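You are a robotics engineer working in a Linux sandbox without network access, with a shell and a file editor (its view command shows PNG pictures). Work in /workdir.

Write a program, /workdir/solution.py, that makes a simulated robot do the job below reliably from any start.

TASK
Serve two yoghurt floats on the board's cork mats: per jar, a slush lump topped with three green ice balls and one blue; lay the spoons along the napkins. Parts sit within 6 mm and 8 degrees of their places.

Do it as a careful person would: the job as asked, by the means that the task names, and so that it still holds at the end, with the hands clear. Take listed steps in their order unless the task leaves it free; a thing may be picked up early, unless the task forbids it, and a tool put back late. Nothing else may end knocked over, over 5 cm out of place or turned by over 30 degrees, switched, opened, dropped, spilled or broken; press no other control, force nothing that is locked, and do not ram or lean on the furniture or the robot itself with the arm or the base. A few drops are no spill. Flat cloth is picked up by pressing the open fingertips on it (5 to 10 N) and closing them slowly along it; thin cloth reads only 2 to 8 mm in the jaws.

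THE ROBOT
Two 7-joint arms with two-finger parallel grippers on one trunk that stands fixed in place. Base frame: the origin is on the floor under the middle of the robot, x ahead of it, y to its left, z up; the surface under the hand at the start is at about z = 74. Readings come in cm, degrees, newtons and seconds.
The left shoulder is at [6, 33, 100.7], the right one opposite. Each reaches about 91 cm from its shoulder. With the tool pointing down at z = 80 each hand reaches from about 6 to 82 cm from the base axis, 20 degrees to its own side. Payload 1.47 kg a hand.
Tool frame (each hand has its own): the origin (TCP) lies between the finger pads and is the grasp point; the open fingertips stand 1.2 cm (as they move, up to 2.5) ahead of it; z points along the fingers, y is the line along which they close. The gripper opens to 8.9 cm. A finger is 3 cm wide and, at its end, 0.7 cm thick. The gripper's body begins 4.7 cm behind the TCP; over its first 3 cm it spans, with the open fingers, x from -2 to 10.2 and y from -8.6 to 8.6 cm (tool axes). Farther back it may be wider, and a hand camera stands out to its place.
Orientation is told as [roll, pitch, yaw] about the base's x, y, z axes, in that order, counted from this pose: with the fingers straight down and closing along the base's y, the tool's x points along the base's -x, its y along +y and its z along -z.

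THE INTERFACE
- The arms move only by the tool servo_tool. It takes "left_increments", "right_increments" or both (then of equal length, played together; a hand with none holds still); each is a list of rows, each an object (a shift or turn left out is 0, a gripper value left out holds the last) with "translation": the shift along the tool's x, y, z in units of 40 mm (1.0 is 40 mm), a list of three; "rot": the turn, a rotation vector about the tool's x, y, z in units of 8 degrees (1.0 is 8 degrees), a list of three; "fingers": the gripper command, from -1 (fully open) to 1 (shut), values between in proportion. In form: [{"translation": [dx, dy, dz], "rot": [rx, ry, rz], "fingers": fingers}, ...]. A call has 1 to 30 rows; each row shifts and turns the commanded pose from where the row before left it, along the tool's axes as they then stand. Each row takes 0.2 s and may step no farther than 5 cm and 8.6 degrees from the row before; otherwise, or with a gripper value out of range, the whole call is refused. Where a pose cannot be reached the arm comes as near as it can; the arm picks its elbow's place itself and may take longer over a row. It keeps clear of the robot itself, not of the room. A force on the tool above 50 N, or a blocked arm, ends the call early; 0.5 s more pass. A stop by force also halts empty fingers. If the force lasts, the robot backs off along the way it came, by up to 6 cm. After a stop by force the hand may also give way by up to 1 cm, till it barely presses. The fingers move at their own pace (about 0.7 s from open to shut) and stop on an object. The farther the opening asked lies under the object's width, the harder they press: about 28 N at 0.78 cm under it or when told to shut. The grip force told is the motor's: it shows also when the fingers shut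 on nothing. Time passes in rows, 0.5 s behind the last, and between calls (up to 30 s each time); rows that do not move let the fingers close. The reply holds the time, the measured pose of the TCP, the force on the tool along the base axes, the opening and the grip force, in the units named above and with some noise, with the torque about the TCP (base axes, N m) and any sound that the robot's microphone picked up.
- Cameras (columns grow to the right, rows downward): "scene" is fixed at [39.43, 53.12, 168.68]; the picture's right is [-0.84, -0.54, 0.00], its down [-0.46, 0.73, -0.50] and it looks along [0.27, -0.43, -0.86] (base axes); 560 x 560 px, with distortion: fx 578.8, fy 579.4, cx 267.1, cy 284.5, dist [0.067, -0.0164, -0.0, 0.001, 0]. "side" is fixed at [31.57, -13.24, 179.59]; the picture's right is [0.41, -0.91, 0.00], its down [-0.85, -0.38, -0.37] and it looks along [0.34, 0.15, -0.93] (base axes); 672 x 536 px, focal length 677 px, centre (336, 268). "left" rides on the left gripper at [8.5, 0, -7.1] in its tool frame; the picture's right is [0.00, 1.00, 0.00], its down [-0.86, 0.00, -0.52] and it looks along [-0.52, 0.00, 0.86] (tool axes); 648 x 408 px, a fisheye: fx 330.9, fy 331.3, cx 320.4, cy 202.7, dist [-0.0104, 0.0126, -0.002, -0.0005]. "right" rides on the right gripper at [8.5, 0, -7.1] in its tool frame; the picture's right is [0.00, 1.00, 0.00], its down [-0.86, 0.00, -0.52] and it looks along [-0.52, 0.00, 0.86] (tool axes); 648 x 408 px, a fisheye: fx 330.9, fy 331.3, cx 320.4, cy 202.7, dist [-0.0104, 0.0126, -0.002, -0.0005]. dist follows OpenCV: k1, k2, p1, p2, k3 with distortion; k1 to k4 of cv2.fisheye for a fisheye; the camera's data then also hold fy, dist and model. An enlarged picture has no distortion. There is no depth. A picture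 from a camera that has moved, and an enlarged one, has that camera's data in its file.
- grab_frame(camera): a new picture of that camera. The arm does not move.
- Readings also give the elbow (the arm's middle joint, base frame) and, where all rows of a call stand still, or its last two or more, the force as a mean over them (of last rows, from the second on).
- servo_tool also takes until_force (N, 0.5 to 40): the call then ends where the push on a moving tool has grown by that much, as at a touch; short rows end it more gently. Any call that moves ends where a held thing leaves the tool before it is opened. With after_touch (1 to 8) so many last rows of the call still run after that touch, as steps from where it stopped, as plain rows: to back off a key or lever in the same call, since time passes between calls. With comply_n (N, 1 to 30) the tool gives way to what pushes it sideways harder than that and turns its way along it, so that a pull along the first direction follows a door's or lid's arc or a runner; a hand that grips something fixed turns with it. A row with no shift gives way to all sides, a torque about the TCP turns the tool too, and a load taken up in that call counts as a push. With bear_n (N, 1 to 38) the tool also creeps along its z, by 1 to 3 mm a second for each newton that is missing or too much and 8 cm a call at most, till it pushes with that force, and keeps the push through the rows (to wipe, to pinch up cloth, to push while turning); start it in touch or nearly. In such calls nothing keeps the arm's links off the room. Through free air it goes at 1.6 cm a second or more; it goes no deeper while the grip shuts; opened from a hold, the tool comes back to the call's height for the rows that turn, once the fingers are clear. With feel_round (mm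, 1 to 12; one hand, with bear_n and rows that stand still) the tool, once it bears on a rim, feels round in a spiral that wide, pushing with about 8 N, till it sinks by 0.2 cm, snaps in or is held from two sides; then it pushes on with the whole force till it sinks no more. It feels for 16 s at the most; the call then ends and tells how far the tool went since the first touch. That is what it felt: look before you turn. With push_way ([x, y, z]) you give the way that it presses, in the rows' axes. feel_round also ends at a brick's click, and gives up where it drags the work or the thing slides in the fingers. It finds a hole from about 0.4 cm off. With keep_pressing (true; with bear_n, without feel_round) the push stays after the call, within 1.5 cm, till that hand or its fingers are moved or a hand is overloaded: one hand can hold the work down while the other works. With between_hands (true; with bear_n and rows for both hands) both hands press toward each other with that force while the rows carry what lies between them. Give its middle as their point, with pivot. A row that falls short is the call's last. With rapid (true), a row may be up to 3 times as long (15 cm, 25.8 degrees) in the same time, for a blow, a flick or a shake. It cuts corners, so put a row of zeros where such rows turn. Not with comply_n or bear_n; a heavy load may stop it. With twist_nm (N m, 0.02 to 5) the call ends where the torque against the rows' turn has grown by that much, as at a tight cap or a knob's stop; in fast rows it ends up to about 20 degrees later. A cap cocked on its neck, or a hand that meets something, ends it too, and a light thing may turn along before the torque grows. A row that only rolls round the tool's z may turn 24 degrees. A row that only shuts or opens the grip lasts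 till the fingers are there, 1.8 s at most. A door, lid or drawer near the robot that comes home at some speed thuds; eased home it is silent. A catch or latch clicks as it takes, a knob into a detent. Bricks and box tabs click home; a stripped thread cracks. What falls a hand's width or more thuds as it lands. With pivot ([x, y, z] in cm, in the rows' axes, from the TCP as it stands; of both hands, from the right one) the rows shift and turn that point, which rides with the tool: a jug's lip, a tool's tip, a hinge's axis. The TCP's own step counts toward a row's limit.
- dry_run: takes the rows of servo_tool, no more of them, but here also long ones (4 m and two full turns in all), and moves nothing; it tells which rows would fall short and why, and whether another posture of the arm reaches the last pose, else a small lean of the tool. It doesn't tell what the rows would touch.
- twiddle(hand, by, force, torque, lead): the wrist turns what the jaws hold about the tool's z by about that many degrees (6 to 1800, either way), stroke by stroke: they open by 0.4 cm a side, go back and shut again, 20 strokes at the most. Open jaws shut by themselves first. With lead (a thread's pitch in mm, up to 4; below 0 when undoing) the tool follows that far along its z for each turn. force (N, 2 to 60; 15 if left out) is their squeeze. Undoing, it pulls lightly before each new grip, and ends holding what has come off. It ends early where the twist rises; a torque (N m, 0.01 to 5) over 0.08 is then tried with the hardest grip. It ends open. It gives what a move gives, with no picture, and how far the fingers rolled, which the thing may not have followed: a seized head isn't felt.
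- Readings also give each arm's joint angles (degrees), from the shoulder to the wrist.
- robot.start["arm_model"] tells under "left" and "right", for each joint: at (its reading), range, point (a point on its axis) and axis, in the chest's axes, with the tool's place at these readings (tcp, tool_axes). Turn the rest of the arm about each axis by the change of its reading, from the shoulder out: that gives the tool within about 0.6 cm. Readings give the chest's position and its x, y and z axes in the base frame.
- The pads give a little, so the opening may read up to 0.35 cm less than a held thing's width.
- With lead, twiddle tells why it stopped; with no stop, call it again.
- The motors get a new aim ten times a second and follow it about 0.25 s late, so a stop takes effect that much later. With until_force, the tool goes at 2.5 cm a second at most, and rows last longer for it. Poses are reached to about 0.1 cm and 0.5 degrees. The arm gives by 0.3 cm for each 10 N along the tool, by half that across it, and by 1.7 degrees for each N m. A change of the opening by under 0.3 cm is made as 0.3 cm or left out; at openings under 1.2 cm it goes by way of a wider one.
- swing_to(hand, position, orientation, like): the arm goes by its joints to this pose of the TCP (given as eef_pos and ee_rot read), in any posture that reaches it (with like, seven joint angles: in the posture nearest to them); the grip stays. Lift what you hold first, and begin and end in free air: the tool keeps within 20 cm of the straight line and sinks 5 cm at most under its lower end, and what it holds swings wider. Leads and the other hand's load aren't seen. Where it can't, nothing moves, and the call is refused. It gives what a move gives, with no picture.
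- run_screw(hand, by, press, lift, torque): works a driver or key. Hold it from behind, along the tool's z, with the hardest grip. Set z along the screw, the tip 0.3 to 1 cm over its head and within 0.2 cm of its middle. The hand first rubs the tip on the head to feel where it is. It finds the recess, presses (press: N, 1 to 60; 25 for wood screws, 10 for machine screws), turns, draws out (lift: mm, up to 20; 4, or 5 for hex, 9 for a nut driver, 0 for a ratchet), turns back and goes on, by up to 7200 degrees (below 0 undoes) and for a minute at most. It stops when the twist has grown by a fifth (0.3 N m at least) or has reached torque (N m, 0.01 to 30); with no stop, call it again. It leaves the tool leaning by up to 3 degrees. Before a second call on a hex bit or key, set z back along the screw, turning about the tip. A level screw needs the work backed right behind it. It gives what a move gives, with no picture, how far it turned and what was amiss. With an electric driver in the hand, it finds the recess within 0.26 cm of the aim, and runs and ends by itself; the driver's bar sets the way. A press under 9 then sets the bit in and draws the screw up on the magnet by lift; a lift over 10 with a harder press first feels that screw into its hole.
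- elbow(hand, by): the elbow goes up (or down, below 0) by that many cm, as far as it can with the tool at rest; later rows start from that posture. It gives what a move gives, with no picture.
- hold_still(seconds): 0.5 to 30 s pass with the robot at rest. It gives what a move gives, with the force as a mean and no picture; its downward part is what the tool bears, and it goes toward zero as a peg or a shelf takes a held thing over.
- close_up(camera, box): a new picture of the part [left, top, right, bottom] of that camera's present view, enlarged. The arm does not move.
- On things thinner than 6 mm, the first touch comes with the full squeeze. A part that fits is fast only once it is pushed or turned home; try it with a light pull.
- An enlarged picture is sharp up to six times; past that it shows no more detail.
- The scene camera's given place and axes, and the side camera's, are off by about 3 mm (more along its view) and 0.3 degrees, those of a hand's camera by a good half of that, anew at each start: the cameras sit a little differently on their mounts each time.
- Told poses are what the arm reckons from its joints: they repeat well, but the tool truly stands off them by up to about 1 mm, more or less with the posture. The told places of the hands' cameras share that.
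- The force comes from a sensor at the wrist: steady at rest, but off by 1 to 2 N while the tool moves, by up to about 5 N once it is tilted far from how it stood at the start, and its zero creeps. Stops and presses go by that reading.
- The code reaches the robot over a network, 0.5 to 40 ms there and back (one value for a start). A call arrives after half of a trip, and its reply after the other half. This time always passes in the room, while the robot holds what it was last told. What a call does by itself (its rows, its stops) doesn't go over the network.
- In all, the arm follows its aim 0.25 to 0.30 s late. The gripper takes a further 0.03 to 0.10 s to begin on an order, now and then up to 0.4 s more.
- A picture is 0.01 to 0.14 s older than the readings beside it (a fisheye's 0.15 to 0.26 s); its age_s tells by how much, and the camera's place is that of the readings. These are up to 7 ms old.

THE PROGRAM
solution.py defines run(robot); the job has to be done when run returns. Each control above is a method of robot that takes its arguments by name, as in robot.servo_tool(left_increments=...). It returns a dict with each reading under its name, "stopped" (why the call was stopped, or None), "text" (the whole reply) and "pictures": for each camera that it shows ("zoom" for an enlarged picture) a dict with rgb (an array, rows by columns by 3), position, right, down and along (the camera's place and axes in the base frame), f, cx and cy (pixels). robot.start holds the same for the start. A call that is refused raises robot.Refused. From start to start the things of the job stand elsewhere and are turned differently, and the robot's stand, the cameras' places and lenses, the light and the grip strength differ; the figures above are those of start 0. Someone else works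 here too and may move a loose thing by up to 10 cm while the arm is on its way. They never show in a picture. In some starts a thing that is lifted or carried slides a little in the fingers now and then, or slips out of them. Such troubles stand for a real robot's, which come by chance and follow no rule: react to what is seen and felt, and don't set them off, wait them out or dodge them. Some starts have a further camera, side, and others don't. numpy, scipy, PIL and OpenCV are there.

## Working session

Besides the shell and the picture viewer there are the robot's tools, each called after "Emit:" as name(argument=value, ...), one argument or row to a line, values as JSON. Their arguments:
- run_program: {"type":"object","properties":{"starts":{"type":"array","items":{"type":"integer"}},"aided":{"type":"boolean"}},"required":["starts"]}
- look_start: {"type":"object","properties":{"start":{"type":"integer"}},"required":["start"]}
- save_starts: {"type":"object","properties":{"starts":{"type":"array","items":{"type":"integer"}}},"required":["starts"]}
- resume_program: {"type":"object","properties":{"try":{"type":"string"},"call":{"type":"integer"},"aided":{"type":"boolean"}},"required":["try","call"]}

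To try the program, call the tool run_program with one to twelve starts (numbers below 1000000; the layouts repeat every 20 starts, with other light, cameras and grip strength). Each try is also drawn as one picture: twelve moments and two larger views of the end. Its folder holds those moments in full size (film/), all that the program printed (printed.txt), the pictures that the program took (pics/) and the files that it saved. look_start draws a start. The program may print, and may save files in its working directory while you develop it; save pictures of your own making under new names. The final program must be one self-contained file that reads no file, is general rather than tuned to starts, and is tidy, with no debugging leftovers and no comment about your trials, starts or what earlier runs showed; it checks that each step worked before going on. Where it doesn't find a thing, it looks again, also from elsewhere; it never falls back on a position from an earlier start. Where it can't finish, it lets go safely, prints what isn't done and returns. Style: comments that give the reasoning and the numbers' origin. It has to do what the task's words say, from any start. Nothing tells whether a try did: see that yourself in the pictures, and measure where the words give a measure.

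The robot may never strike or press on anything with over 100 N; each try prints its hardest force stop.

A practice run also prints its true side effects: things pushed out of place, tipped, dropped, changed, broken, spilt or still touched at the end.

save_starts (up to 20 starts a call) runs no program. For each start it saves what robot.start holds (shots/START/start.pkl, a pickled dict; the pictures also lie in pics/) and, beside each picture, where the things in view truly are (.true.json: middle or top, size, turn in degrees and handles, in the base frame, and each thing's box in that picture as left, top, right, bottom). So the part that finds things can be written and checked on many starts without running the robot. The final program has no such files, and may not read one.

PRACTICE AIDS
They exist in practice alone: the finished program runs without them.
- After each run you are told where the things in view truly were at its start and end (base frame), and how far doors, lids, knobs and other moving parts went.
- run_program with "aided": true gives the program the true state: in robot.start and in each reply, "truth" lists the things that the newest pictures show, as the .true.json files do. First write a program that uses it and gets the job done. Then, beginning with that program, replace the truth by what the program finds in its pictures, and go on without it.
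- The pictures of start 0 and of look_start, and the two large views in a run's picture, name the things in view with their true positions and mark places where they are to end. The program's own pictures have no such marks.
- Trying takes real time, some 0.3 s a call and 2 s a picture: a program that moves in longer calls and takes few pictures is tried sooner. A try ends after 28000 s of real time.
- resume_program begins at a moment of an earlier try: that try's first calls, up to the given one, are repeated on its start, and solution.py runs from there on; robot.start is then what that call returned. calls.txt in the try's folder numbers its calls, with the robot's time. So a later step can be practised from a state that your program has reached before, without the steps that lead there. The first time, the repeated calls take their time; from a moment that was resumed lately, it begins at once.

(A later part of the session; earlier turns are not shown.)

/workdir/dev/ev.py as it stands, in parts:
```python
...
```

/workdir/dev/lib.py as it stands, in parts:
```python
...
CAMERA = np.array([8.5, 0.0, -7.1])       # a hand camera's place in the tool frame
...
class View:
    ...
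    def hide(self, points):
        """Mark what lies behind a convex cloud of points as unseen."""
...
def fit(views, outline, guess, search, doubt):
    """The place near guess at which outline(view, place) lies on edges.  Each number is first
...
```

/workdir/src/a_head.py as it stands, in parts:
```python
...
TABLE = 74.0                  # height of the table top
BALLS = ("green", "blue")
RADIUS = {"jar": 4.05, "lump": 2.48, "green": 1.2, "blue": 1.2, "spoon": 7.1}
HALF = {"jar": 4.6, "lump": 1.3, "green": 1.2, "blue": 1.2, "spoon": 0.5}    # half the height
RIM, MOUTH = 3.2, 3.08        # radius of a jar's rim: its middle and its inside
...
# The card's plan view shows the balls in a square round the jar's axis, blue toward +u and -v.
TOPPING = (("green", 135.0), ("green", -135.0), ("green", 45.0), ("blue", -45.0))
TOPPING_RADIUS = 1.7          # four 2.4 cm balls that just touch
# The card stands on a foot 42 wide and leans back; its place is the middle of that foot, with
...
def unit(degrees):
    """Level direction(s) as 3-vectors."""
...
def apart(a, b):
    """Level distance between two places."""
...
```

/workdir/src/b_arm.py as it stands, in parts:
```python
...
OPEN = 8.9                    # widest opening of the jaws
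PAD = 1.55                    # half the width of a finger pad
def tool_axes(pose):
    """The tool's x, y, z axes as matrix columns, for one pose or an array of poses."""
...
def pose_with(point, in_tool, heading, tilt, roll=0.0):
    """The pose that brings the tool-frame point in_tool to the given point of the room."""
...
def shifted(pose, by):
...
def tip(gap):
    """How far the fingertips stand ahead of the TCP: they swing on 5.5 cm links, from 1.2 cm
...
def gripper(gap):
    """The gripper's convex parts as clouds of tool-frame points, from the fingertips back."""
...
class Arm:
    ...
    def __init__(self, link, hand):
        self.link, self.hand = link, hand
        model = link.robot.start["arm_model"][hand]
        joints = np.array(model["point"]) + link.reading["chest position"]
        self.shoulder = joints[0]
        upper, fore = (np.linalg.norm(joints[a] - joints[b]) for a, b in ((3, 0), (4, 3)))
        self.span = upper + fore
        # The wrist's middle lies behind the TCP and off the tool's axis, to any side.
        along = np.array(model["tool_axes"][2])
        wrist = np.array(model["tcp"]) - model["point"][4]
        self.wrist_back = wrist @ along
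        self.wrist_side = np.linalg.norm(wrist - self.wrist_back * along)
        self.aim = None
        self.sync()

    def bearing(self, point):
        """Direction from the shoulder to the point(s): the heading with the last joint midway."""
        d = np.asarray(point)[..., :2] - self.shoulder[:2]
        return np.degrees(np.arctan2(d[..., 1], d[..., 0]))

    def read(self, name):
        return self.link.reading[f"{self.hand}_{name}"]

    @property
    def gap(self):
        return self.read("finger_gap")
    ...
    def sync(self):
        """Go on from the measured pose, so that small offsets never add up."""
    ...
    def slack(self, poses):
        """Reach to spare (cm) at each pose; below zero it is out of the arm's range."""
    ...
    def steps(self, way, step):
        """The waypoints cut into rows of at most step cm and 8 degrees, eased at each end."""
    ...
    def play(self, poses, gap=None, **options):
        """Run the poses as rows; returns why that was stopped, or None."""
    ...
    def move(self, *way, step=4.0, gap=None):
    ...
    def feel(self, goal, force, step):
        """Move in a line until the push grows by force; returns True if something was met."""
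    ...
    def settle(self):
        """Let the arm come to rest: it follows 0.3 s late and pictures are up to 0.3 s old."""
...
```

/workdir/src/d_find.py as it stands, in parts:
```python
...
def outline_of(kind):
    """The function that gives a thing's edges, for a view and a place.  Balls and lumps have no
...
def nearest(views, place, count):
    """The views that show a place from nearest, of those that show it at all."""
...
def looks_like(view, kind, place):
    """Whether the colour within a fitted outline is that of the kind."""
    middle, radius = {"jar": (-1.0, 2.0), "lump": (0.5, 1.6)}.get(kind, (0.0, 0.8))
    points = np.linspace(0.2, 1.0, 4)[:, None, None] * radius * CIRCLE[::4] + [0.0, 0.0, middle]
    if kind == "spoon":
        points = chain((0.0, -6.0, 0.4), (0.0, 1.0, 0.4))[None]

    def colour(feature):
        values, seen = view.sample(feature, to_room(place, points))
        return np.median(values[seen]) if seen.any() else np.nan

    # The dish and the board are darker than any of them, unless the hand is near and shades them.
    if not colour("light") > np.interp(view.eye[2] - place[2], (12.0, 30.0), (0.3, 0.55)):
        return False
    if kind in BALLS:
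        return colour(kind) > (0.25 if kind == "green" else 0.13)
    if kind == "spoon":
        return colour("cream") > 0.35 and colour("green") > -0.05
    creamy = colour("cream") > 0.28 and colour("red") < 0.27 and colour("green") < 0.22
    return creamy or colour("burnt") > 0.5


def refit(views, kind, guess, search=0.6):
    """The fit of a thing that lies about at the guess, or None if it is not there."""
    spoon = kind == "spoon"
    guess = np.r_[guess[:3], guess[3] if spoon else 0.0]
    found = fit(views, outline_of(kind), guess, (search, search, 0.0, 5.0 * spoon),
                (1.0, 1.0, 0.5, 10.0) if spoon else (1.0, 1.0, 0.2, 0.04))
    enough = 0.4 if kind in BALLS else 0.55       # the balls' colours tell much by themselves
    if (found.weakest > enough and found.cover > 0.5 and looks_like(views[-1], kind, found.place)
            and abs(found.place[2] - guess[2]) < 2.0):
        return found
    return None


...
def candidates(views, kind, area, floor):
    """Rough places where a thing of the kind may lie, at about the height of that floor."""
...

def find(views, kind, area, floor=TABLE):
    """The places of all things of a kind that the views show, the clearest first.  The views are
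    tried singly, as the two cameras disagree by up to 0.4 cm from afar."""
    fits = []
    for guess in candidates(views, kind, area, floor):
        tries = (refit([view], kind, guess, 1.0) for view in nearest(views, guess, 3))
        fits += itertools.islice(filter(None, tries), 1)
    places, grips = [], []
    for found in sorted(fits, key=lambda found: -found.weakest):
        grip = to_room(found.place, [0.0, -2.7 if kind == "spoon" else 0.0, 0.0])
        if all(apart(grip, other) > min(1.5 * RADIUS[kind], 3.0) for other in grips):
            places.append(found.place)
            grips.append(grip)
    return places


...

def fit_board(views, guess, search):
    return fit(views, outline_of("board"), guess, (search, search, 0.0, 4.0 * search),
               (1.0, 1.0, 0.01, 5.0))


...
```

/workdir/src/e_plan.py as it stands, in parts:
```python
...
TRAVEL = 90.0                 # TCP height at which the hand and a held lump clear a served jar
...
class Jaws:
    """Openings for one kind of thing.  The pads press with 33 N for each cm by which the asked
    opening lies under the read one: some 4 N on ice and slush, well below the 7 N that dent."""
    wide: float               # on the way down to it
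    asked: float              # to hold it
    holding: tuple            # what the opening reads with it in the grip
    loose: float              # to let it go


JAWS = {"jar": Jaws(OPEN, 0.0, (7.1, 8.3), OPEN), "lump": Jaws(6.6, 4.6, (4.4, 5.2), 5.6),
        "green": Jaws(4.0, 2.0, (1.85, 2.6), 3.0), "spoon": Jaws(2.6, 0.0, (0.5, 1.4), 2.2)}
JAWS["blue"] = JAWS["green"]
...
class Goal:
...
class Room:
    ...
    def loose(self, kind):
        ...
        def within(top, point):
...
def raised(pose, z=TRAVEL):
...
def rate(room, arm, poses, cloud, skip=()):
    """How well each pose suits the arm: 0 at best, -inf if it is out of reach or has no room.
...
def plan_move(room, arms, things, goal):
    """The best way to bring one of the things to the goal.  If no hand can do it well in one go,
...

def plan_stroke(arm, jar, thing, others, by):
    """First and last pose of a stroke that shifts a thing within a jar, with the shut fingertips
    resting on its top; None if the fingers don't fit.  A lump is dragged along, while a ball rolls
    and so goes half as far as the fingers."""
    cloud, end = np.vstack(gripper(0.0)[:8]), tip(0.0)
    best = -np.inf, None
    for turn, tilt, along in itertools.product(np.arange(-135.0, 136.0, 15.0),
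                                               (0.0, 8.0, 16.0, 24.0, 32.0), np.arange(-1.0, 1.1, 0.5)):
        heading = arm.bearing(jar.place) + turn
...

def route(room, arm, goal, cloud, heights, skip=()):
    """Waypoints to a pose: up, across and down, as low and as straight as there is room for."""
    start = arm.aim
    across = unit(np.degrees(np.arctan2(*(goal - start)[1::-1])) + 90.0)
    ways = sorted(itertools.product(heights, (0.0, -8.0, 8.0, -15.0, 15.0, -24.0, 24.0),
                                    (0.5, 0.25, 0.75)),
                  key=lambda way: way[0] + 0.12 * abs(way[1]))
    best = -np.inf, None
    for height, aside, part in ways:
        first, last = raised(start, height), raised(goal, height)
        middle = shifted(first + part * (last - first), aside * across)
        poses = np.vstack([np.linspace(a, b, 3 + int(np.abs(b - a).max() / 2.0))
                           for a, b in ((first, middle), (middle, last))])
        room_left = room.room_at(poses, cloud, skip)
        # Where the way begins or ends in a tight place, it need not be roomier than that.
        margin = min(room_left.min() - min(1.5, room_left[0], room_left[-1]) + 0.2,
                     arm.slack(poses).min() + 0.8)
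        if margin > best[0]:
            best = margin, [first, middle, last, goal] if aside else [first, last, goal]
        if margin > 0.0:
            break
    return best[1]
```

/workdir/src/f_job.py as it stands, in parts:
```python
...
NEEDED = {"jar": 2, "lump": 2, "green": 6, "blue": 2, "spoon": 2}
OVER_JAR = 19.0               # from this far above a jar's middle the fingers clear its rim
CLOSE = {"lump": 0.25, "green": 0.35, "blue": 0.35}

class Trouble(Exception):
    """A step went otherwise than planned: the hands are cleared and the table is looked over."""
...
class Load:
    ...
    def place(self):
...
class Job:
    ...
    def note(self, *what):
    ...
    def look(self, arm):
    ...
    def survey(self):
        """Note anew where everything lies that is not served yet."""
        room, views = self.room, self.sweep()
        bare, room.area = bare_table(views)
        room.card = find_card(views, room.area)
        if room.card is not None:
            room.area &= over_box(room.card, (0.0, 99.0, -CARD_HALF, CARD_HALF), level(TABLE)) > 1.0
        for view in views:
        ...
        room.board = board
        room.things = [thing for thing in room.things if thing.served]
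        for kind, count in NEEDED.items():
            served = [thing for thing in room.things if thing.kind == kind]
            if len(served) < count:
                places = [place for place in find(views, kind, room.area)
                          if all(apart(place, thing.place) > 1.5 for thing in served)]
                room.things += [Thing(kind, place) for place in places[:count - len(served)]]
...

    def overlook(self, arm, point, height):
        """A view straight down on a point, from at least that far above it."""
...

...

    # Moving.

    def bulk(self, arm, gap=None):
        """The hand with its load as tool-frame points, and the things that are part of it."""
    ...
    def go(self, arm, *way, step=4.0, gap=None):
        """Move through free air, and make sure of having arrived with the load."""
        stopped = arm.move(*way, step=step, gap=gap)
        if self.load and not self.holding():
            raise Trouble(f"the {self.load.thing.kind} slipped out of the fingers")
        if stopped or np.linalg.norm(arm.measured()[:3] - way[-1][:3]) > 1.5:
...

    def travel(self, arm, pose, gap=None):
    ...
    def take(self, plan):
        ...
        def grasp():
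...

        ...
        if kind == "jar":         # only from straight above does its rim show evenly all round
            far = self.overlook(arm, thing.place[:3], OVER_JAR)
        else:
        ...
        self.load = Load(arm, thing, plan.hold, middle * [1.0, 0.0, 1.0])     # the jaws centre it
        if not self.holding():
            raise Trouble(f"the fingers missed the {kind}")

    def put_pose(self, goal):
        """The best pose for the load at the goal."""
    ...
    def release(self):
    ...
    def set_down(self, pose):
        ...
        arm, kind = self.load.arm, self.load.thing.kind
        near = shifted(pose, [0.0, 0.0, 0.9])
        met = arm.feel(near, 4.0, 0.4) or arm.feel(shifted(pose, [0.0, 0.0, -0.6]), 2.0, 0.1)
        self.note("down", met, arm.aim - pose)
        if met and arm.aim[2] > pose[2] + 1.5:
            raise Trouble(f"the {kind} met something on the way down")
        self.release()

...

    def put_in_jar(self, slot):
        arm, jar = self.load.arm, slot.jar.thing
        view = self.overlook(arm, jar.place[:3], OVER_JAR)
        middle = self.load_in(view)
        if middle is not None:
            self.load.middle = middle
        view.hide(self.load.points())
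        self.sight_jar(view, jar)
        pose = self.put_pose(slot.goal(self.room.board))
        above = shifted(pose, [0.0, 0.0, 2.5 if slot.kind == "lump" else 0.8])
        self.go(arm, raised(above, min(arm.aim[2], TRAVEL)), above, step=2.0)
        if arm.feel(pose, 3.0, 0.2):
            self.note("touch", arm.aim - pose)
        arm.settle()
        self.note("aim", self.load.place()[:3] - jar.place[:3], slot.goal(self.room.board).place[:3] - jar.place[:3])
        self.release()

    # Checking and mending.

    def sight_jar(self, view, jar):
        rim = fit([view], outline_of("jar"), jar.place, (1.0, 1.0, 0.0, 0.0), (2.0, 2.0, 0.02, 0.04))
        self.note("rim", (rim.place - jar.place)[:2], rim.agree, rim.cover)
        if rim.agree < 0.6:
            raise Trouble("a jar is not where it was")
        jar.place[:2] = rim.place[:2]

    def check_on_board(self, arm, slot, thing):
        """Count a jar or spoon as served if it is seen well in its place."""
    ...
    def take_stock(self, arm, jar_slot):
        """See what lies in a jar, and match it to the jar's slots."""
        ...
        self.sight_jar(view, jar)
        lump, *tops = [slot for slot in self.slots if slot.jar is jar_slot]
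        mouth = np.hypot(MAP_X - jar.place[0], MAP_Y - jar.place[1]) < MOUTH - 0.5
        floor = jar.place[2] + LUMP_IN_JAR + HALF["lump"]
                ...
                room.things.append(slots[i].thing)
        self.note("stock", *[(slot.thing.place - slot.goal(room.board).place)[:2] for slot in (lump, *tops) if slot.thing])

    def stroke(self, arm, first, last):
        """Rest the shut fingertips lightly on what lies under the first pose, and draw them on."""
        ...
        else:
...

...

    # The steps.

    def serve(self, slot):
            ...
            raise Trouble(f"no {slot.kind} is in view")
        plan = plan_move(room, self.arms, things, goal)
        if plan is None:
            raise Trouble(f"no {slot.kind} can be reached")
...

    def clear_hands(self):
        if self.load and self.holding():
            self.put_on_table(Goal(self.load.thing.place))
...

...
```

View /workdir/m.png

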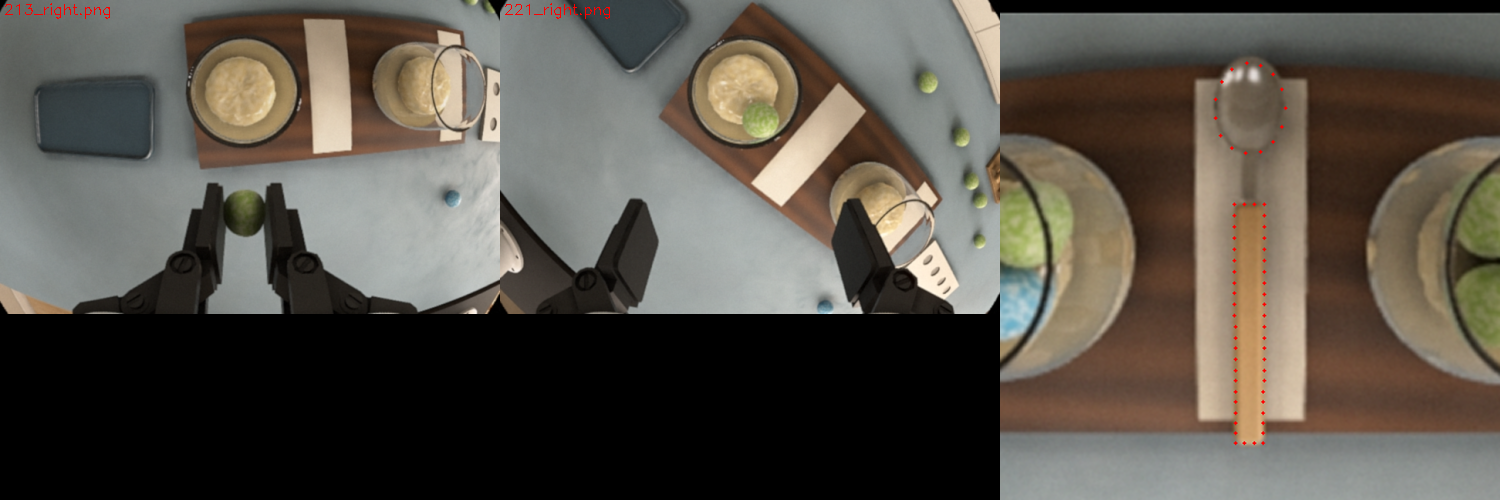

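```bash
cd /workdir
python3 - <<'E'
p='src/a_head.py';s=open(p).read()
s=s.replace('''TOPPING = (("green", 135.0), ("green", -135.0), ("green", 45.0), ("blue", -45.0))
TOPPING_RADIUS = 1.7          # four 2.4 cm balls that just touch''','''TOPPING = (("green", 45.0), ("green", -135.0), ("green", 135.0), ("blue", -45.0))
TOPPING_RADIUS = 1.73         # four 2.4 cm balls that all but touch
AT_WALL = 2.05                # a ball this far from the jar's axis lies against the glass''')
open(p,'w').write(s)

p='src/d_find.py';s=open(p).read()
s=s.replace('''def refit(views, kind, guess, search=0.6):
    """The fit of a thing that lies about at the guess, or None if it is not there."""''','''def refit(views, kind, guess, search=0.6, expected=True):
    """The fit of a thing that lies about at the guess, or None if it is not there.  Where none is
    expected, each of its edges has to show, not just most of the outline."""''')
s=s.replace('''    if (found.weakest > enough and found.cover > 0.5 and looks_like(views[-1], kind, found.place)
            and abs(found.place[2] - guess[2]) < 2.0):''','''    if ((found.agree if expected else found.weakest) > enough and found.cover > 0.5
            and looks_like(views[-1], kind, found.place) and abs(found.place[2] - guess[2]) < 2.0):''')
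s=s.replace('''def find(views, kind, area, floor=TABLE):''','''def find(views, kind, area, floor=TABLE, known=()):''')
s=s.replace('''    for guess in candidates(views, kind, area, floor):
        tries = (refit([view], kind, guess, 1.0) for view in nearest(views, guess, 3))
''','''    for n, guess in enumerate([*known, *candidates(views, kind, area, floor)]):
        tries = (refit([view], kind, guess, 1.0, n < len(known)) for view in nearest(views, guess, 3))
''')
s=s.replace('''def fit_board(''','''def find_held(view, kind, middle):
    """The tool-frame place of a ball or lump that is held at about middle, or None."""
    def in_room(place):
        return np.r_[view.pose[:3] + tool_axes(view.pose) @ place[:3], place[3]]

    found = fit([view], lambda view, place: outline_of(kind)(view, in_room(place)), np.r_[middle, 0.0],
                (0.7, 0.0, 0.7, 0.0), (0.4, 0.05, 0.4, 0.02))
    find_held.last = found
    if found.agree > 0.35 and looks_like(view, kind, in_room(found.place)):
        return found.place[:3] * [1.0, 0.0, 1.0]
    return None


def fit_board(''')
s=s.replace("(12.0, 30.0), (0.3, 0.55))","(12.0, 30.0), (0.2, 0.55))")
open(p,'w').write(s)

p='src/e_plan.py';s=open(p).read()
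s=s.replace('''    """Openings for one kind of thing.  The pads press with 33 N for each cm by which the asked
    opening lies under the read one: some 4 N on ice and slush, well below the 7 N that dent."""''','''    """Openings for one kind of thing.  Ice and slush dent when they are squeezed by more than
    about 0.2 cm, however little force the motor tells, so they are held by opening, not by force."""''')
s=s.replace('Jaws(6.6, 4.6, (4.4, 5.2), 5.6)','Jaws(6.6, 4.72, (4.4, 5.2), 5.6)').replace('Jaws(4.0, 2.0, (1.85, 2.6), 3.0)','Jaws(4.0, 2.25, (2.0, 2.6), 3.0)')
a=s.index('def plan_stroke');b=s.index('def route(')
s=s[:a]+'''def drop_point(goal, balls):
    """The goal moved by a little, so that a ball falling there passes the rim and the other
    balls by as much as it can: a graze would send it across the jar."""
    offsets = np.array(list(itertools.product(np.arange(-0.3, 0.31, 0.02), repeat=2)))
    points, radius = goal.place[:2] + offsets, RADIUS["green"]
    spare = [MOUTH - 0.05 - radius - np.linalg.norm(points - goal.jar.place[:2], axis=1)]
    spare += [np.linalg.norm(points - ball.place[:2], axis=1) - 2.0 * radius for ball in balls]
    best = np.argmax(np.min(spare, 0).clip(max=0.22) - 0.1 * np.linalg.norm(offsets, axis=1))
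    return Goal(np.r_[points[best], goal.place[2:]], goal.jar)


def plan_stroke(arm, jar, thing, others, by):
    """First and last pose of a stroke that shifts a thing within a jar, with the shut fingertips
    resting on its top; None if the fingers don't fit.  A lump is dragged along, while a ball rolls
    and so goes half as far as the fingers."""
    cloud, rolls = np.vstack(gripper(0.0)[:8]), thing.kind in BALLS
    top = thing.place[:3] + [0.0, 0.0, HALF[thing.kind]]
    # Upright fingers can touch with any part of their end, tilted ones with its lower edge.
    touches = [(0.0, x) for x in (-1.2, -0.6, 0.0, 0.6, 1.2)]
    touches += [(tilt, -PAD * np.sign(tilt)) for tilt in (-16.0, -8.0, 8.0, 16.0, 24.0, 32.0)]
    best = -np.inf, None
    for turn, (tilt, x), off in itertools.product(np.arange(-135.0, 136.0, 15.0), touches,
                                                  (0.0, -0.3, 0.3) if rolls else (0.0, -0.5, -1.0)):
        heading = arm.bearing(jar.place) + turn
        axes = tool_axes([0.0, 0.0, 0.0, heading, tilt, 0.0])
        if rolls:
            first = pose_with(top - by / 2, [x, off, tip(0.0)], heading, tilt)
            cost = 0.2 * abs(x) + 2.0 * max(abs(off) + abs(by @ axes[:, 1]) / 2 - 0.4, 0.0)
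        else:                     # a drag beside its middle would turn the lump
            first = pose_with(top + off * unit(heading), [x, 0.0, tip(0.0)], heading, tilt)
            cost = 0.2 * abs(x) + abs(off) * (0.3 + abs(by @ axes[:, 1]))
        poses = np.array([first, shifted(first, by * (2.0 if rolls else 1.0))])
        points = (poses[:, None, :3] + cloud @ axes.T).reshape(-1, 3)
        low = points[points[:, 2] < jar.place[2] + HALF["jar"] + 0.5]
        spare = [MOUTH - np.hypot(*(low - jar.place[:3]).T[:2]).max()]
        spare += [2.0 * (np.linalg.norm(points - ball.place[:3], axis=1).min() - RADIUS[ball.kind])
                  for ball in others]
        score = (5.0 * min(*spare, 0.45) - cost - (tilt / 20.0) ** 2
                 - abs(heading - arm.aim[3]) / 180.0)
        if min(spare) > 0.12 and score > best[0] and arm.slack([first, raised(first)]).min() > 0.0:
            best = score, poses
    return best[1]


'''+s[b:]
open(p,'w').write(s)

p='src/b_arm.py';s=open(p).read()
s=s.replace('''        self.sync()


class Link:''','''        self.sync()

    def trim(self, pose):
        """Come to rest at the pose more exactly than one move does, which misses by 0.1 cm."""
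        self.settle()
        for _ in range(3):
            if apart(self.aim, pose) > 0.04:
                self.play([pose])
                self.settle()


class Link:''')
open(p,'w').write(s)

p='src/f_job.py';s=open(p).read()
def rep(a,b):
    global s
    assert a in s,a
    s=s.replace(a,b)
def between(a,b,new):
    global s
    i=s.index(a);j=s.index(b,i);s=s[:i]+new+s[j:]
rep('''        room.things = [thing for thing in room.things if thing.served]
''','''        known = {kind: [thing.place for thing in room.loose(kind)] for kind in NEEDED}
        room.things = [thing for thing in room.things if thing.served]
''')
rep("find(views, kind, room.area)\n","find(views, kind, room.area, known=known[kind])\n")
between("    def overlook(","    # Moving.",'''    def overlook(self, arm, point, height, heading=None):
        """A view straight down on a point, from at least that far above it."""
        heading = arm.aim[3] if heading is None else heading
        options = np.array(list(itertools.product(np.arange(-180.0, 181.0, 15.0),
                                                  (16.0, 24.0, 32.0, 40.0), (0.0, 2.0, 4.0))))
        poses = np.array([pose_with(point + [0.0, 0.0, height + higher], CAMERA, heading + turn, tilt)
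                          for turn, tilt, higher in options])
        gap = None if self.load else OPEN
        scores = rate(self.room, arm, poses, *self.bulk(arm, gap))
        scores -= np.abs(options - [0.0, 16.0, 0.0]) @ [0.02, 0.02, 0.1]
        if not np.isfinite(scores.max()):
            raise Trouble("no view from above can be reached")
        self.travel(arm, poses[scores.argmax()], gap)
        return self.look(arm)

    def holding(self, look):
        """Whether the load is in the fingers.  Round ice and slush the jaws read the same as when
        they are empty, so there only a look can tell."""
        arm, kind = self.load.arm, self.load.thing.kind
        low, high = JAWS[kind].holding
        if look and JAWS[kind].asked and find_held(self.look(arm), kind, self.load.middle) is None:
            return False
        return low < arm.gap < high

''')
rep("if self.load and not self.holding():\n            raise Trouble(f\"the {self.load.thing.kind} slipped","if self.load and not self.holding(look=stopped):\n            raise Trouble(f\"the {self.load.thing.kind} slipped")
rep("        if not self.holding():\n            raise Trouble(f\"the fingers missed","        if not self.holding(look=False):\n            raise Trouble(f\"the fingers missed")
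rep("        if self.load and self.holding():","        if self.load and self.holding(look=True):")
rep("            far = self.overlook(arm, thing.place[:3], OVER_JAR)","            far = self.overlook(arm, thing.place[:3], OVER_JAR, grasp()[3])")
rep('''        near = shifted(pose, [0.0, 0.0, 0.9])
        met = arm.feel(near, 4.0, 0.4) or arm.feel(shifted(pose, [0.0, 0.0, -0.6]), 2.0, 0.1)
''','''        near = shifted(pose, [0.0, 0.0, 0.9])
        met = arm.feel(near, 4.0, 0.4)
        if not met:
            arm.trim(near)
            met = arm.feel(shifted(pose, [0.0, 0.0, -0.6]), 2.0, 0.1)
''')
between("    def put_in_jar(","    # Checking and mending.",'''    def put_in_jar(self, slot):
        load, room, jar = self.load, self.room, slot.jar.thing
        arm = load.arm
        view = self.overlook(arm, jar.place[:3], OVER_JAR, self.put_pose(slot.goal(room.board))[3])
        middle = find_held(view, slot.kind, load.middle)
        self.note("inhand", load.middle, find_held.last)
        if middle is None:
            raise Trouble(f"the {slot.kind} is not in the fingers")
        if np.linalg.norm(middle - load.middle) < 0.25:       # it has not slid: both measures count
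            middle = (middle + load.middle) / 2
        load.middle = middle
        view.hide(load.points())
        self.sight_jar(view, jar)
        goal = slot.goal(room.board)
        if slot.kind in BALLS:
            goal = drop_point(goal, [other.thing for other in self.within(slot.jar)[1:] if other.thing])
        pose = self.put_pose(goal)
        above = shifted(pose, [0.0, 0.0, 2.5 if slot.kind == "lump" else 0.8])
        self.go(arm, raised(above, min(arm.aim[2], TRAVEL)), above, step=2.0)
        if arm.feel(pose, 3.0, 0.2):
            self.note("touch", arm.aim - pose)
            pose[2] = arm.aim[2] + 0.1
        arm.trim(pose)
        self.note("aim", load.place()[:3] - jar.place[:3], goal.place[:2] - jar.place[:2], [round(apart(o.thing.place, load.place()), 2) for o in self.within(slot.jar)[1:] if o.thing])
        self.release()

''')
rep('''    def sight_jar(self''','''    def within(self, jar_slot):
        """The slots of a jar, the lump's first."""
        return [slot for slot in self.slots if slot.jar is jar_slot]

    def sight_jar(self''')
rep("        lump, *tops = [slot for slot in self.slots if slot.jar is jar_slot]\n","        lump, *tops = self.within(jar_slot)\n")
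rep('''        self.note("stock", *[(slot.thing.place - slot.goal(room.board).place)[:2] for slot in (lump, *tops) if slot.thing])''',
'''        self.note("stock", *[(slot.thing.place - jar.place)[:2] for slot in (lump, *tops) if slot.thing], "off", *[round(apart(slot.thing.place, slot.goal(room.board).place), 2) for slot in (lump, *tops) if slot.thing])''')
between("    def stroke(","    # The steps.",'''    def stroke(self, arm, kind, first, last):
        """Rest the shut fingertips lightly on what lies under the first pose, and draw them on."""
        self.travel(arm, raised(first), 0.0)
        self.go(arm, shifted(first, [0.0, 0.0, 4.0 if kind == "lump" else 2.5]), step=2.0)
        near = shifted(first, [0.0, 0.0, 0.5])
        met = arm.feel(near, 2.5, 0.2)
        if not met:
            arm.trim(near)
            met = arm.feel(shifted(first, [0.0, 0.0, -0.6]), 1.5, 0.07)
        f0 = np.array(arm.read("contact_force")); z0 = arm.aim[2] - first[2]
        if met:
            # The stop leaves the fingers barely touching; each 0.1 cm deeper adds some 1.5 N.
            arm.move(shifted(arm.aim, [0.0, 0.0, -0.15 if kind == "lump" else -0.07]))
            f1 = np.array(arm.read("contact_force"))
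            arm.feel(arm.aim + last - first, 5.0, 0.1)
            self.note("stroke", first[3:5], (last - first)[:2], z0, f0[2], f1[2], np.array(arm.read("contact_force")))
        else:
            self.note("no stroke", met, z0, f0)
        self.go(arm, raised(arm.aim), step=1.5)

    def misplaced(self, jar_slot):
        """What should be shifted within a jar, as (thing, shift), the worst first.  A ball that
        still waits for a neighbour belongs against the glass, to give that one room to fall."""
        lump, *tops = self.within(jar_slot)
        axis, wrong = jar_slot.thing.place[:3], []
        for slot in [slot for slot in tops if slot.thing] or [slot for slot in [lump] if slot.thing]:
            wanted, close = slot.goal(self.room.board).place[:3], CLOSE[slot.kind]
            if slot is not lump and any(other.thing is None and apart(other.offset, slot.offset) < 3.0
                                        for other in tops):
                wanted[:2] = axis[:2] + (wanted - axis)[:2] * AT_WALL / TOPPING_RADIUS
                close = 0.2
            if apart(wanted, slot.thing.place) > close:
                wrong.append((slot.thing, wanted - slot.thing.place[:3]))
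        return sorted(wrong, key=lambda item: -np.linalg.norm(item[1]))

    def tend(self, arm, jar_slot):
        """Look into a jar and shift what lies amiss, stroke by stroke."""
        self.take_stock(arm, jar_slot)
        for _ in range(10):
            balls = [slot.thing for slot in self.within(jar_slot)[1:] if slot.thing]
            for (thing, by), most in itertools.product(self.misplaced(jar_slot), (0.8, 0.4)):
                poses = plan_stroke(arm, jar_slot.thing, thing, [b for b in balls if b is not thing],
                                    by * min(1.0, most / np.linalg.norm(by)))
                if poses is not None:
                    break
            else:
                return
            self.stroke(arm, thing.kind, *poses)
            self.take_stock(arm, jar_slot)

''')
rep('''        plan = plan_move(room, self.arms, things, goal)
''','''        in_the_way = [thing for thing in things if apart(thing.place, goal.place) < 4.0]
        plan = plan_move(room, self.arms, in_the_way or things, goal)
''')
rep('CLOSE = {"lump": 0.25, "green": 0.35, "blue": 0.35}','CLOSE = {"lump": 0.25, "green": 0.3, "blue": 0.3}')
open(p,'w').write(s)
E
./build.sh dev
```

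```text
(no output)
```

Emit:
run_program(
  starts=[0,1,2,4],
  aided=true,
)

```text
start 0: the program ran to its end; ended at 1102 s after 746 calls; force stops 0; side effects: none; picture: runs/016_start0/film.png
truly, at the start (base frame, cm): serving board middle [72.7, 3.4, 74.9], turned 95.0 degrees; glass jar middle [70.4, 43.0, 78.6], turned -114.0 degrees; slush lump middle [56.8, 40.8, 75.7], turned -79.0 degrees; float spoon middle [76.9, -18.6, 76.1], turned -97.0 degrees; green ice ball middle [54.2, 3.0, 75.2], turned 37.0 degrees; green ice ball middle [52.5, -37.7, 75.2], turned 174.0 degrees; green ice ball middle [57.3, -3.5, 75.2], turned 18.0 degrees; blue ice ball middle [52.1, -6.5, 75.2], turned -139.0 degrees; glass jar middle [55.7, 18.6, 78.6], turned -150.0 degrees; slush lump middle [58.3, 33.0, 75.7], turned -79.0 degrees; float spoon middle [76.2, -23.8, 76.1], turned -97.0 degrees; green ice ball middle [59.5, 7.4, 75.2], turned 148.0 degrees; green ice ball middle [59.8, -10.2, 75.2], turned 175.0 degrees; green ice ball middle [66.6, -39.6, 75.2], turned -160.0 degrees; blue ice ball middle [40.4, -5.1, 75.2], turned -157.0 degrees; ice ball mould middle [60.5, -24.0, 74.4], turned -90.0 degrees
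truly, at the end (base frame, cm): serving board middle [72.7, 3.4, 74.9], turned 95.0 degrees; glass jar middle [72.3, 8.4, 79.8], turned -144.0 degrees; slush lump middle [73.7, -7.5, 79.9], turned -78.0 degrees; float spoon middle [41.0, 0.0, 74.5], turned 0.0 degrees; green ice ball middle [70.9, 9.6, 82.4], turned 53.0 degrees; green ice ball middle [75.0, -8.6, 82.4], turned -171.0 degrees; green ice ball middle [72.4, -6.3, 82.4], turned 2.0 degrees; blue ice ball middle [74.8, -6.2, 82.4], turned -151.0 degrees; glass jar middle [73.7, -7.4, 79.8], turned -180.0 degrees; slush lump middle [72.2, 8.5, 79.9], turned -92.0 degrees; float spoon middle [73.2, 0.5, 76.2], turned 95.0 degrees; green ice ball middle [73.4, 6.8, 82.4], turned 163.0 degrees; green ice ball middle [71.1, 6.9, 82.4], turned -156.0 degrees; green ice ball middle [72.5, -8.7, 82.4], turned -145.0 degrees; blue ice ball middle [73.5, 9.8, 82.4], turned -75.0 degrees; slush dish middle [57.6, 36.9, 74.4], turned -79.0 degrees
Looking again: the left arm did not arrive: None.
Looking again: the left arm did not arrive: None.
Looking again: no spoon can be reached.
Looking again: the left arm did not arrive: None.
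Looking again: no spoon can be reached.
Looking again: no spoon can be reached.
Not done: spoon 2

start 1: the program ran to its end; ended at 926 s after 639 calls; force stops 0; side effects: none; picture: runs/016_start1/film.png
truly, at the start (base frame, cm): serving board middle [55.6, 6.2, 74.9], turned -85.0 degrees; glass jar middle [70.2, 34.4, 78.6], turned 3.0 degrees; slush lump middle [52.7, 38.7, 75.7], turned -94.0 degrees; float spoon middle [80.7, -15.7, 76.1], turned -92.0 degrees; green ice ball middle [64.8, -33.3, 75.2], turned -31.0 degrees; green ice ball middle [71.1, -4.5, 75.2], turned -13.0 degrees; green ice ball middle [67.4, -25.3, 75.2], turned 138.0 degrees; blue ice ball middle [42.5, -10.8, 75.2], turned 172.0 degrees; glass jar middle [72.3, 20.5, 78.6], turned 60.0 degrees; slush lump middle [52.1, 30.7, 75.7], turned -94.0 degrees; float spoon middle [80.5, -20.9, 76.1], turned -92.0 degrees; green ice ball middle [70.4, 4.5, 75.2], turned -37.0 degrees; green ice ball middle [69.7, -11.7, 75.2], turned 26.0 degrees; green ice ball middle [70.1, -16.8, 75.2], turned -82.0 degrees; blue ice ball middle [77.5, -35.0, 75.2], turned -4.0 degrees; ice ball mould middle [55.5, -24.0, 74.4], turned -90.0 degrees
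truly, at the end (base frame, cm): serving board middle [55.6, 6.2, 74.9], turned -85.0 degrees; glass jar middle [54.6, 17.1, 79.8], turned -13.0 degrees; slush lump middle [54.6, 17.0, 79.9], turned -113.0 degrees; float spoon middle [56.9, -6.8, 76.2], turned -85.0 degrees; green ice ball middle [55.9, 16.0, 82.4], turned 13.0 degrees; green ice ball middle [57.4, 2.7, 82.4], turned -9.0 degrees; green ice ball middle [53.2, 18.2, 82.4], turned -175.0 degrees; blue ice ball middle [53.6, 15.7, 82.4], turned -158.0 degrees; glass jar middle [56.1, 1.2, 79.8], turned 46.0 degrees; slush lump middle [56.1, 1.2, 79.9], turned -126.0 degrees; float spoon middle [55.3, 9.1, 76.2], turned -85.0 degrees; green ice ball middle [55.0, 2.4, 82.4], turned -35.0 degrees; green ice ball middle [55.9, 18.5, 82.4], turned 12.0 degrees; green ice ball middle [57.3, 0.2, 82.4], turned -75.0 degrees; blue ice ball middle [54.9, 0.0, 82.4], turned 26.0 degrees; slush dish middle [52.4, 34.7, 74.4], turned -94.0 degrees
Both floats are served.

start 2: the program ran to its end; ended at 1121 s after 774 calls; force stops 0; side effects: none; picture: runs/016_start2/film.png
truly, at the start (base frame, cm): serving board middle [65.3, 1.7, 74.9], turned -178.0 degrees; glass jar middle [61.3, 22.7, 78.6], turned -52.0 degrees; slush lump middle [37.6, 32.0, 75.7], turned -77.0 degrees; float spoon middle [75.5, -23.3, 76.1], turned -91.0 degrees; green ice ball middle [77.5, -10.4, 75.2], turned 55.0 degrees; green ice ball middle [69.7, -9.8, 75.2], turned 2.0 degrees; green ice ball middle [45.1, -33.2, 75.2], turned 90.0 degrees; blue ice ball middle [44.3, -4.3, 75.2], turned 120.0 degrees; glass jar middle [74.4, 24.4, 78.6], turned -44.0 degrees; slush lump middle [39.4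, 24.3, 75.7], turned -77.0 degrees; float spoon middle [75.3, -28.5, 76.1], turned -91.0 degrees; green ice ball middle [46.1, -8.8, 75.2], turned -169.0 degrees; green ice ball middle [39.4, 10.9, 75.2], turned 152.0 degrees; green ice ball middle [41.2, -19.3, 75.2], turned -64.0 degrees; blue ice ball middle [62.8, -11.1, 75.2], turned 61.0 degrees; slush dish middle [38.5, 28.1, 74.4], turned -77.0 degrees
truly, at the end (base frame, cm): serving board middle [65.3, 1.7, 74.9], turned -178.0 degrees; glass jar middle [76.2, 2.1, 79.8], turned -68.0 degrees; slush lump middle [60.2, 1.8, 79.9], turned -117.0 degrees; float spoon middle [68.2, 1.6, 76.2], turned -178.0 degrees; green ice ball middle [61.4, 0.2, 82.4], turned 71.0 degrees; green ice ball middle [61.5, 2.9, 82.4], turned 4.0 degrees; green ice ball middle [58.9, 0.3, 82.4], turned 121.0 degrees; blue ice ball middle [74.9, 3.4, 82.4], turned 136.0 degrees; glass jar middle [60.2, 1.6, 79.8], turned -74.0 degrees; slush lump middle [76.2, 2.1, 79.9], turned -16.0 degrees; float spoon middle [34.9, 9.1, 74.5], turned -88.0 degrees; green ice ball middle [77.5, 0.6, 82.4], turned -136.0 degrees; green ice ball middle [75.0, 0.8, 82.4], turned 149.0 degrees; green ice ball middle [78.0, 2.9, 82.4], turned -49.0 degrees; blue ice ball middle [58.9, 2.9, 82.4], turned 75.0 degrees; slush dish middle [38.5, 28.1, 74.4], turned -77.0 degrees
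Looking again: the spoon is not where it was.
Looking again: no spoon can be reached.
Looking again: no spoon can be reached.
Looking again: no spoon can be reached.
Looking again: no spoon can be reached.
Looking again: no spoon can be reached.
Not done: spoon 2

start 4: the program ran to its end; ended at 910 s after 629 calls; force stops 0; side effects: none; picture: runs/016_start4/film.png
truly, at the start (base frame, cm): serving board middle [62.7, -0.4, 74.9], turned -3.0 degrees; glass jar middle [83.6, 37.1, 78.6], turned -130.0 degrees; slush lump middle [66.5, 35.9, 75.7], turned -98.0 degrees; float spoon middle [75.3, -20.5, 76.1], turned -87.0 degrees; green ice ball middle [54.3, -11.9, 75.2], turned 166.0 degrees; green ice ball middle [78.0, -11.7, 75.2], turned 133.0 degrees; green ice ball middle [55.8, -41.9, 75.2], turned 132.0 degrees; blue ice ball middle [47.7, -31.1, 75.2], turned 34.0 degrees; glass jar middle [78.9, 17.9, 78.6], turned -110.0 degrees; slush lump middle [65.4, 28.0, 75.7], turned -98.0 degrees; float spoon middle [75.6, -25.7, 76.1], turned -87.0 degrees; green ice ball middle [43.6, -22.3, 75.2], turned -130.0 degrees; green ice ball middle [40.4, -11.9, 75.2], turned -21.0 degrees; green ice ball middle [83.5, -33.4, 75.2], turned -52.0 degrees; blue ice ball middle [49.3, -25.2, 75.2], turned 14.0 degrees; ice ball mould middle [60.5, -24.0, 74.4], turned -90.0 degrees
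truly, at the end (base frame, cm): serving board middle [62.7, -0.4, 74.9], turned -3.0 degrees; glass jar middle [67.7, -0.8, 79.8], turned -160.0 degrees; slush lump middle [51.6, 0.2, 79.9], turned -162.0 degrees; float spoon middle [75.7, -1.1, 76.2], turned -2.0 degrees; green ice ball middle [53.1, 1.4, 82.4], turned 175.0 degrees; green ice ball middle [66.4, 0.7, 82.4], turned 93.0 degrees; green ice ball middle [68.8, 0.8, 82.4], turned -129.0 degrees; blue ice ball middle [68.9, -1.9, 82.4], turned 18.0 degrees; glass jar middle [51.7, 0.1, 79.8], turned -126.0 degrees; slush lump middle [67.6, -1.0, 79.9], turned -141.0 degrees; float spoon middle [59.8, -0.2, 76.2], turned -3.0 degrees; green ice ball middle [50.3, -1.2, 82.4], turned -104.0 degrees; green ice ball middle [50.5, 1.4, 82.4], turned -5.0 degrees; green ice ball middle [66.4, -2.0, 82.4], turned -18.0 degrees; blue ice ball middle [53.1, -1.0, 82.4], turned 29.0 degrees
Looking again: the right arm did not arrive: None.
Looking again: the right arm did not arrive: None.
Looking again: the right arm did not arrive: None.
Both floats are served.
```

```bash
cd /workdir; python3 dev/ev.py runs/016_*; for s in 0 2 4; do echo == $s; grep -B2 -E "TROUBLE|survey" runs/016_start$s/notes.txt | grep -vE "^--|clear|rim|stock" | cut -c1-170 | uniq | head -24; done
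```

```text
016_start0 j0.16 j0.04 l0.07 l0.14 g0.16 g0.07 g0.19 b0.04 g0.11 g0.51 g0.16 b0.16 s0.35/0 s---
016_start1 j0.07 j0.07 l0.16 l0.07 g0.08 g0.14 g0.15 b0.15 g0.11 g0.30 g0.30 b0.11 s0.17/0 s0.09/0
016_start2 j0.09 j0.13 l0.09 l0.29 g0.11 g0.69 g0.31 b0.19 g0.23 g0.11 g0.22 b0.24 s0.15/0 s---
016_start4 j0.08 j0.14 l0.12 l0.35 g0.12 g0.25 g0.08 b0.25 g0.35 g0.18 g0.16 b0.07 s0.11/0 s0.12/1
== 0
[8 t28] survey [72.72  3.51 75.72 95.33] [2, 2, 6, 2, 2]
[73 t825] down True [ 0.01 -0.01  0.03 -0.23 -0.1   0.2 ]
[73 t825] release [71.3   0.35 78.79  5.1  47.9   0.2 ] 1.08 27.9 [-2.4  1.8  2.9]
TROUBLE the left arm did not arrive: None
[81 t860] survey [72.73  3.52 75.72 95.33] [2, 2, 6, 2, 2]
[87 t939] release [41.05 -3.2  76.97 90.3   8.2  -0.1 ] 1.08 27.5 [-0.3 -1.   0.6]
[87 t942] plan spoon 2 left [41.04 -0.   74.5   0.3 ] (-0.2, 270.0, 48.0, 0.0) 270.0 48.0 -6.55
TROUBLE the left arm did not arrive: None
[95 t979] survey [72.72  3.52 75.71 95.3 ] [2, 2, 6, 2, 2]
TROUBLE no spoon can be reached
[103 t1013] survey [72.72  3.52 75.71 95.3 ] [2, 2, 6, 2, 2]
[103 t1013] plan spoon 2 left [41.03  0.18 74.95 -0.07] (-5.4, 270.0, -24.0, 0.0) 270.0 -24.0 -20.98
TROUBLE the left arm did not arrive: None
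[111 t1054] survey [72.7   3.51 75.71 95.32] [2, 2, 6, 2, 2]
TROUBLE no spoon can be reached
[119 t1088] survey [72.7   3.5  75.71 95.31] [2, 2, 6, 2, 2]
TROUBLE no spoon can be reached
== 2
[8 t31] survey [ 65.21   1.75  75.69 181.8 ] [2, 2, 6, 2, 2]
[74 t846] release [35.26  3.02 76.59 -0.2   0.1  -0.  ] 1.08 28.4 [-0.1  0.2  0.6]
[74 t849] plan spoon 1 left [ 38.07   3.01  74.52 -90.2 ] (-2.8, 90.0, 24.0, 0.0) 90.0 24.0 -2.2
TROUBLE the spoon is not where it was
[84 t893] survey [ 65.2    1.74  75.7  181.81] [2, 2, 6, 2, 2]
[90 t981] board [ 0.15  0.05  0.01 -0.2 ] 1.0 0.47 0.0
[90 t981] check spoon 1 [ 0.08 -0.16 -0.   -0.08] 0.08
TROUBLE no spoon can be reached
[98 t1011] survey [ 65.19   1.73  75.71 181.82] [2, 2, 6, 2, 2]
TROUBLE no spoon can be reached
[106 t1043] survey [ 65.19   1.74  75.7  181.83] [2, 2, 6, 2, 2]
TROUBLE no spoon can be reached
[114 t1074] survey [ 65.19   1.73  75.71 181.85] [2, 2, 6, 2, 2]
TROUBLE no spoon can be reached
[122 t1107] survey [ 65.2    1.76  75.7  181.83] [2, 2, 6, 2, 2]
TROUBLE no spoon can be reached
== 4
[8 t29] survey [62.7  -0.54 75.67 -2.9 ] [2, 2, 6, 2, 2]
[51 t549] no stroke False -0.6 [-0.4  0.1  0. ]
TROUBLE the right arm did not arrive: None
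[59 t580] survey [62.78 -0.47 75.7  -2.84] [2, 2, 6, 2, 2]
[63 t643] stroke [12.55  0.  ] [0.8 0.6] -0.11 0.6 0.5 [-0.1  0.1  0.7]
TROUBLE the right arm did not arrive: None
[71 t673] survey [62.78 -0.49 75.7  -2.84] [2, 2, 6, 2, 2]
TROUBLE the right arm did not arrive: None
[83 t753] survey [62.79 -0.49 75.7  -2.83] [2, 2, 6, 2, 2]
```

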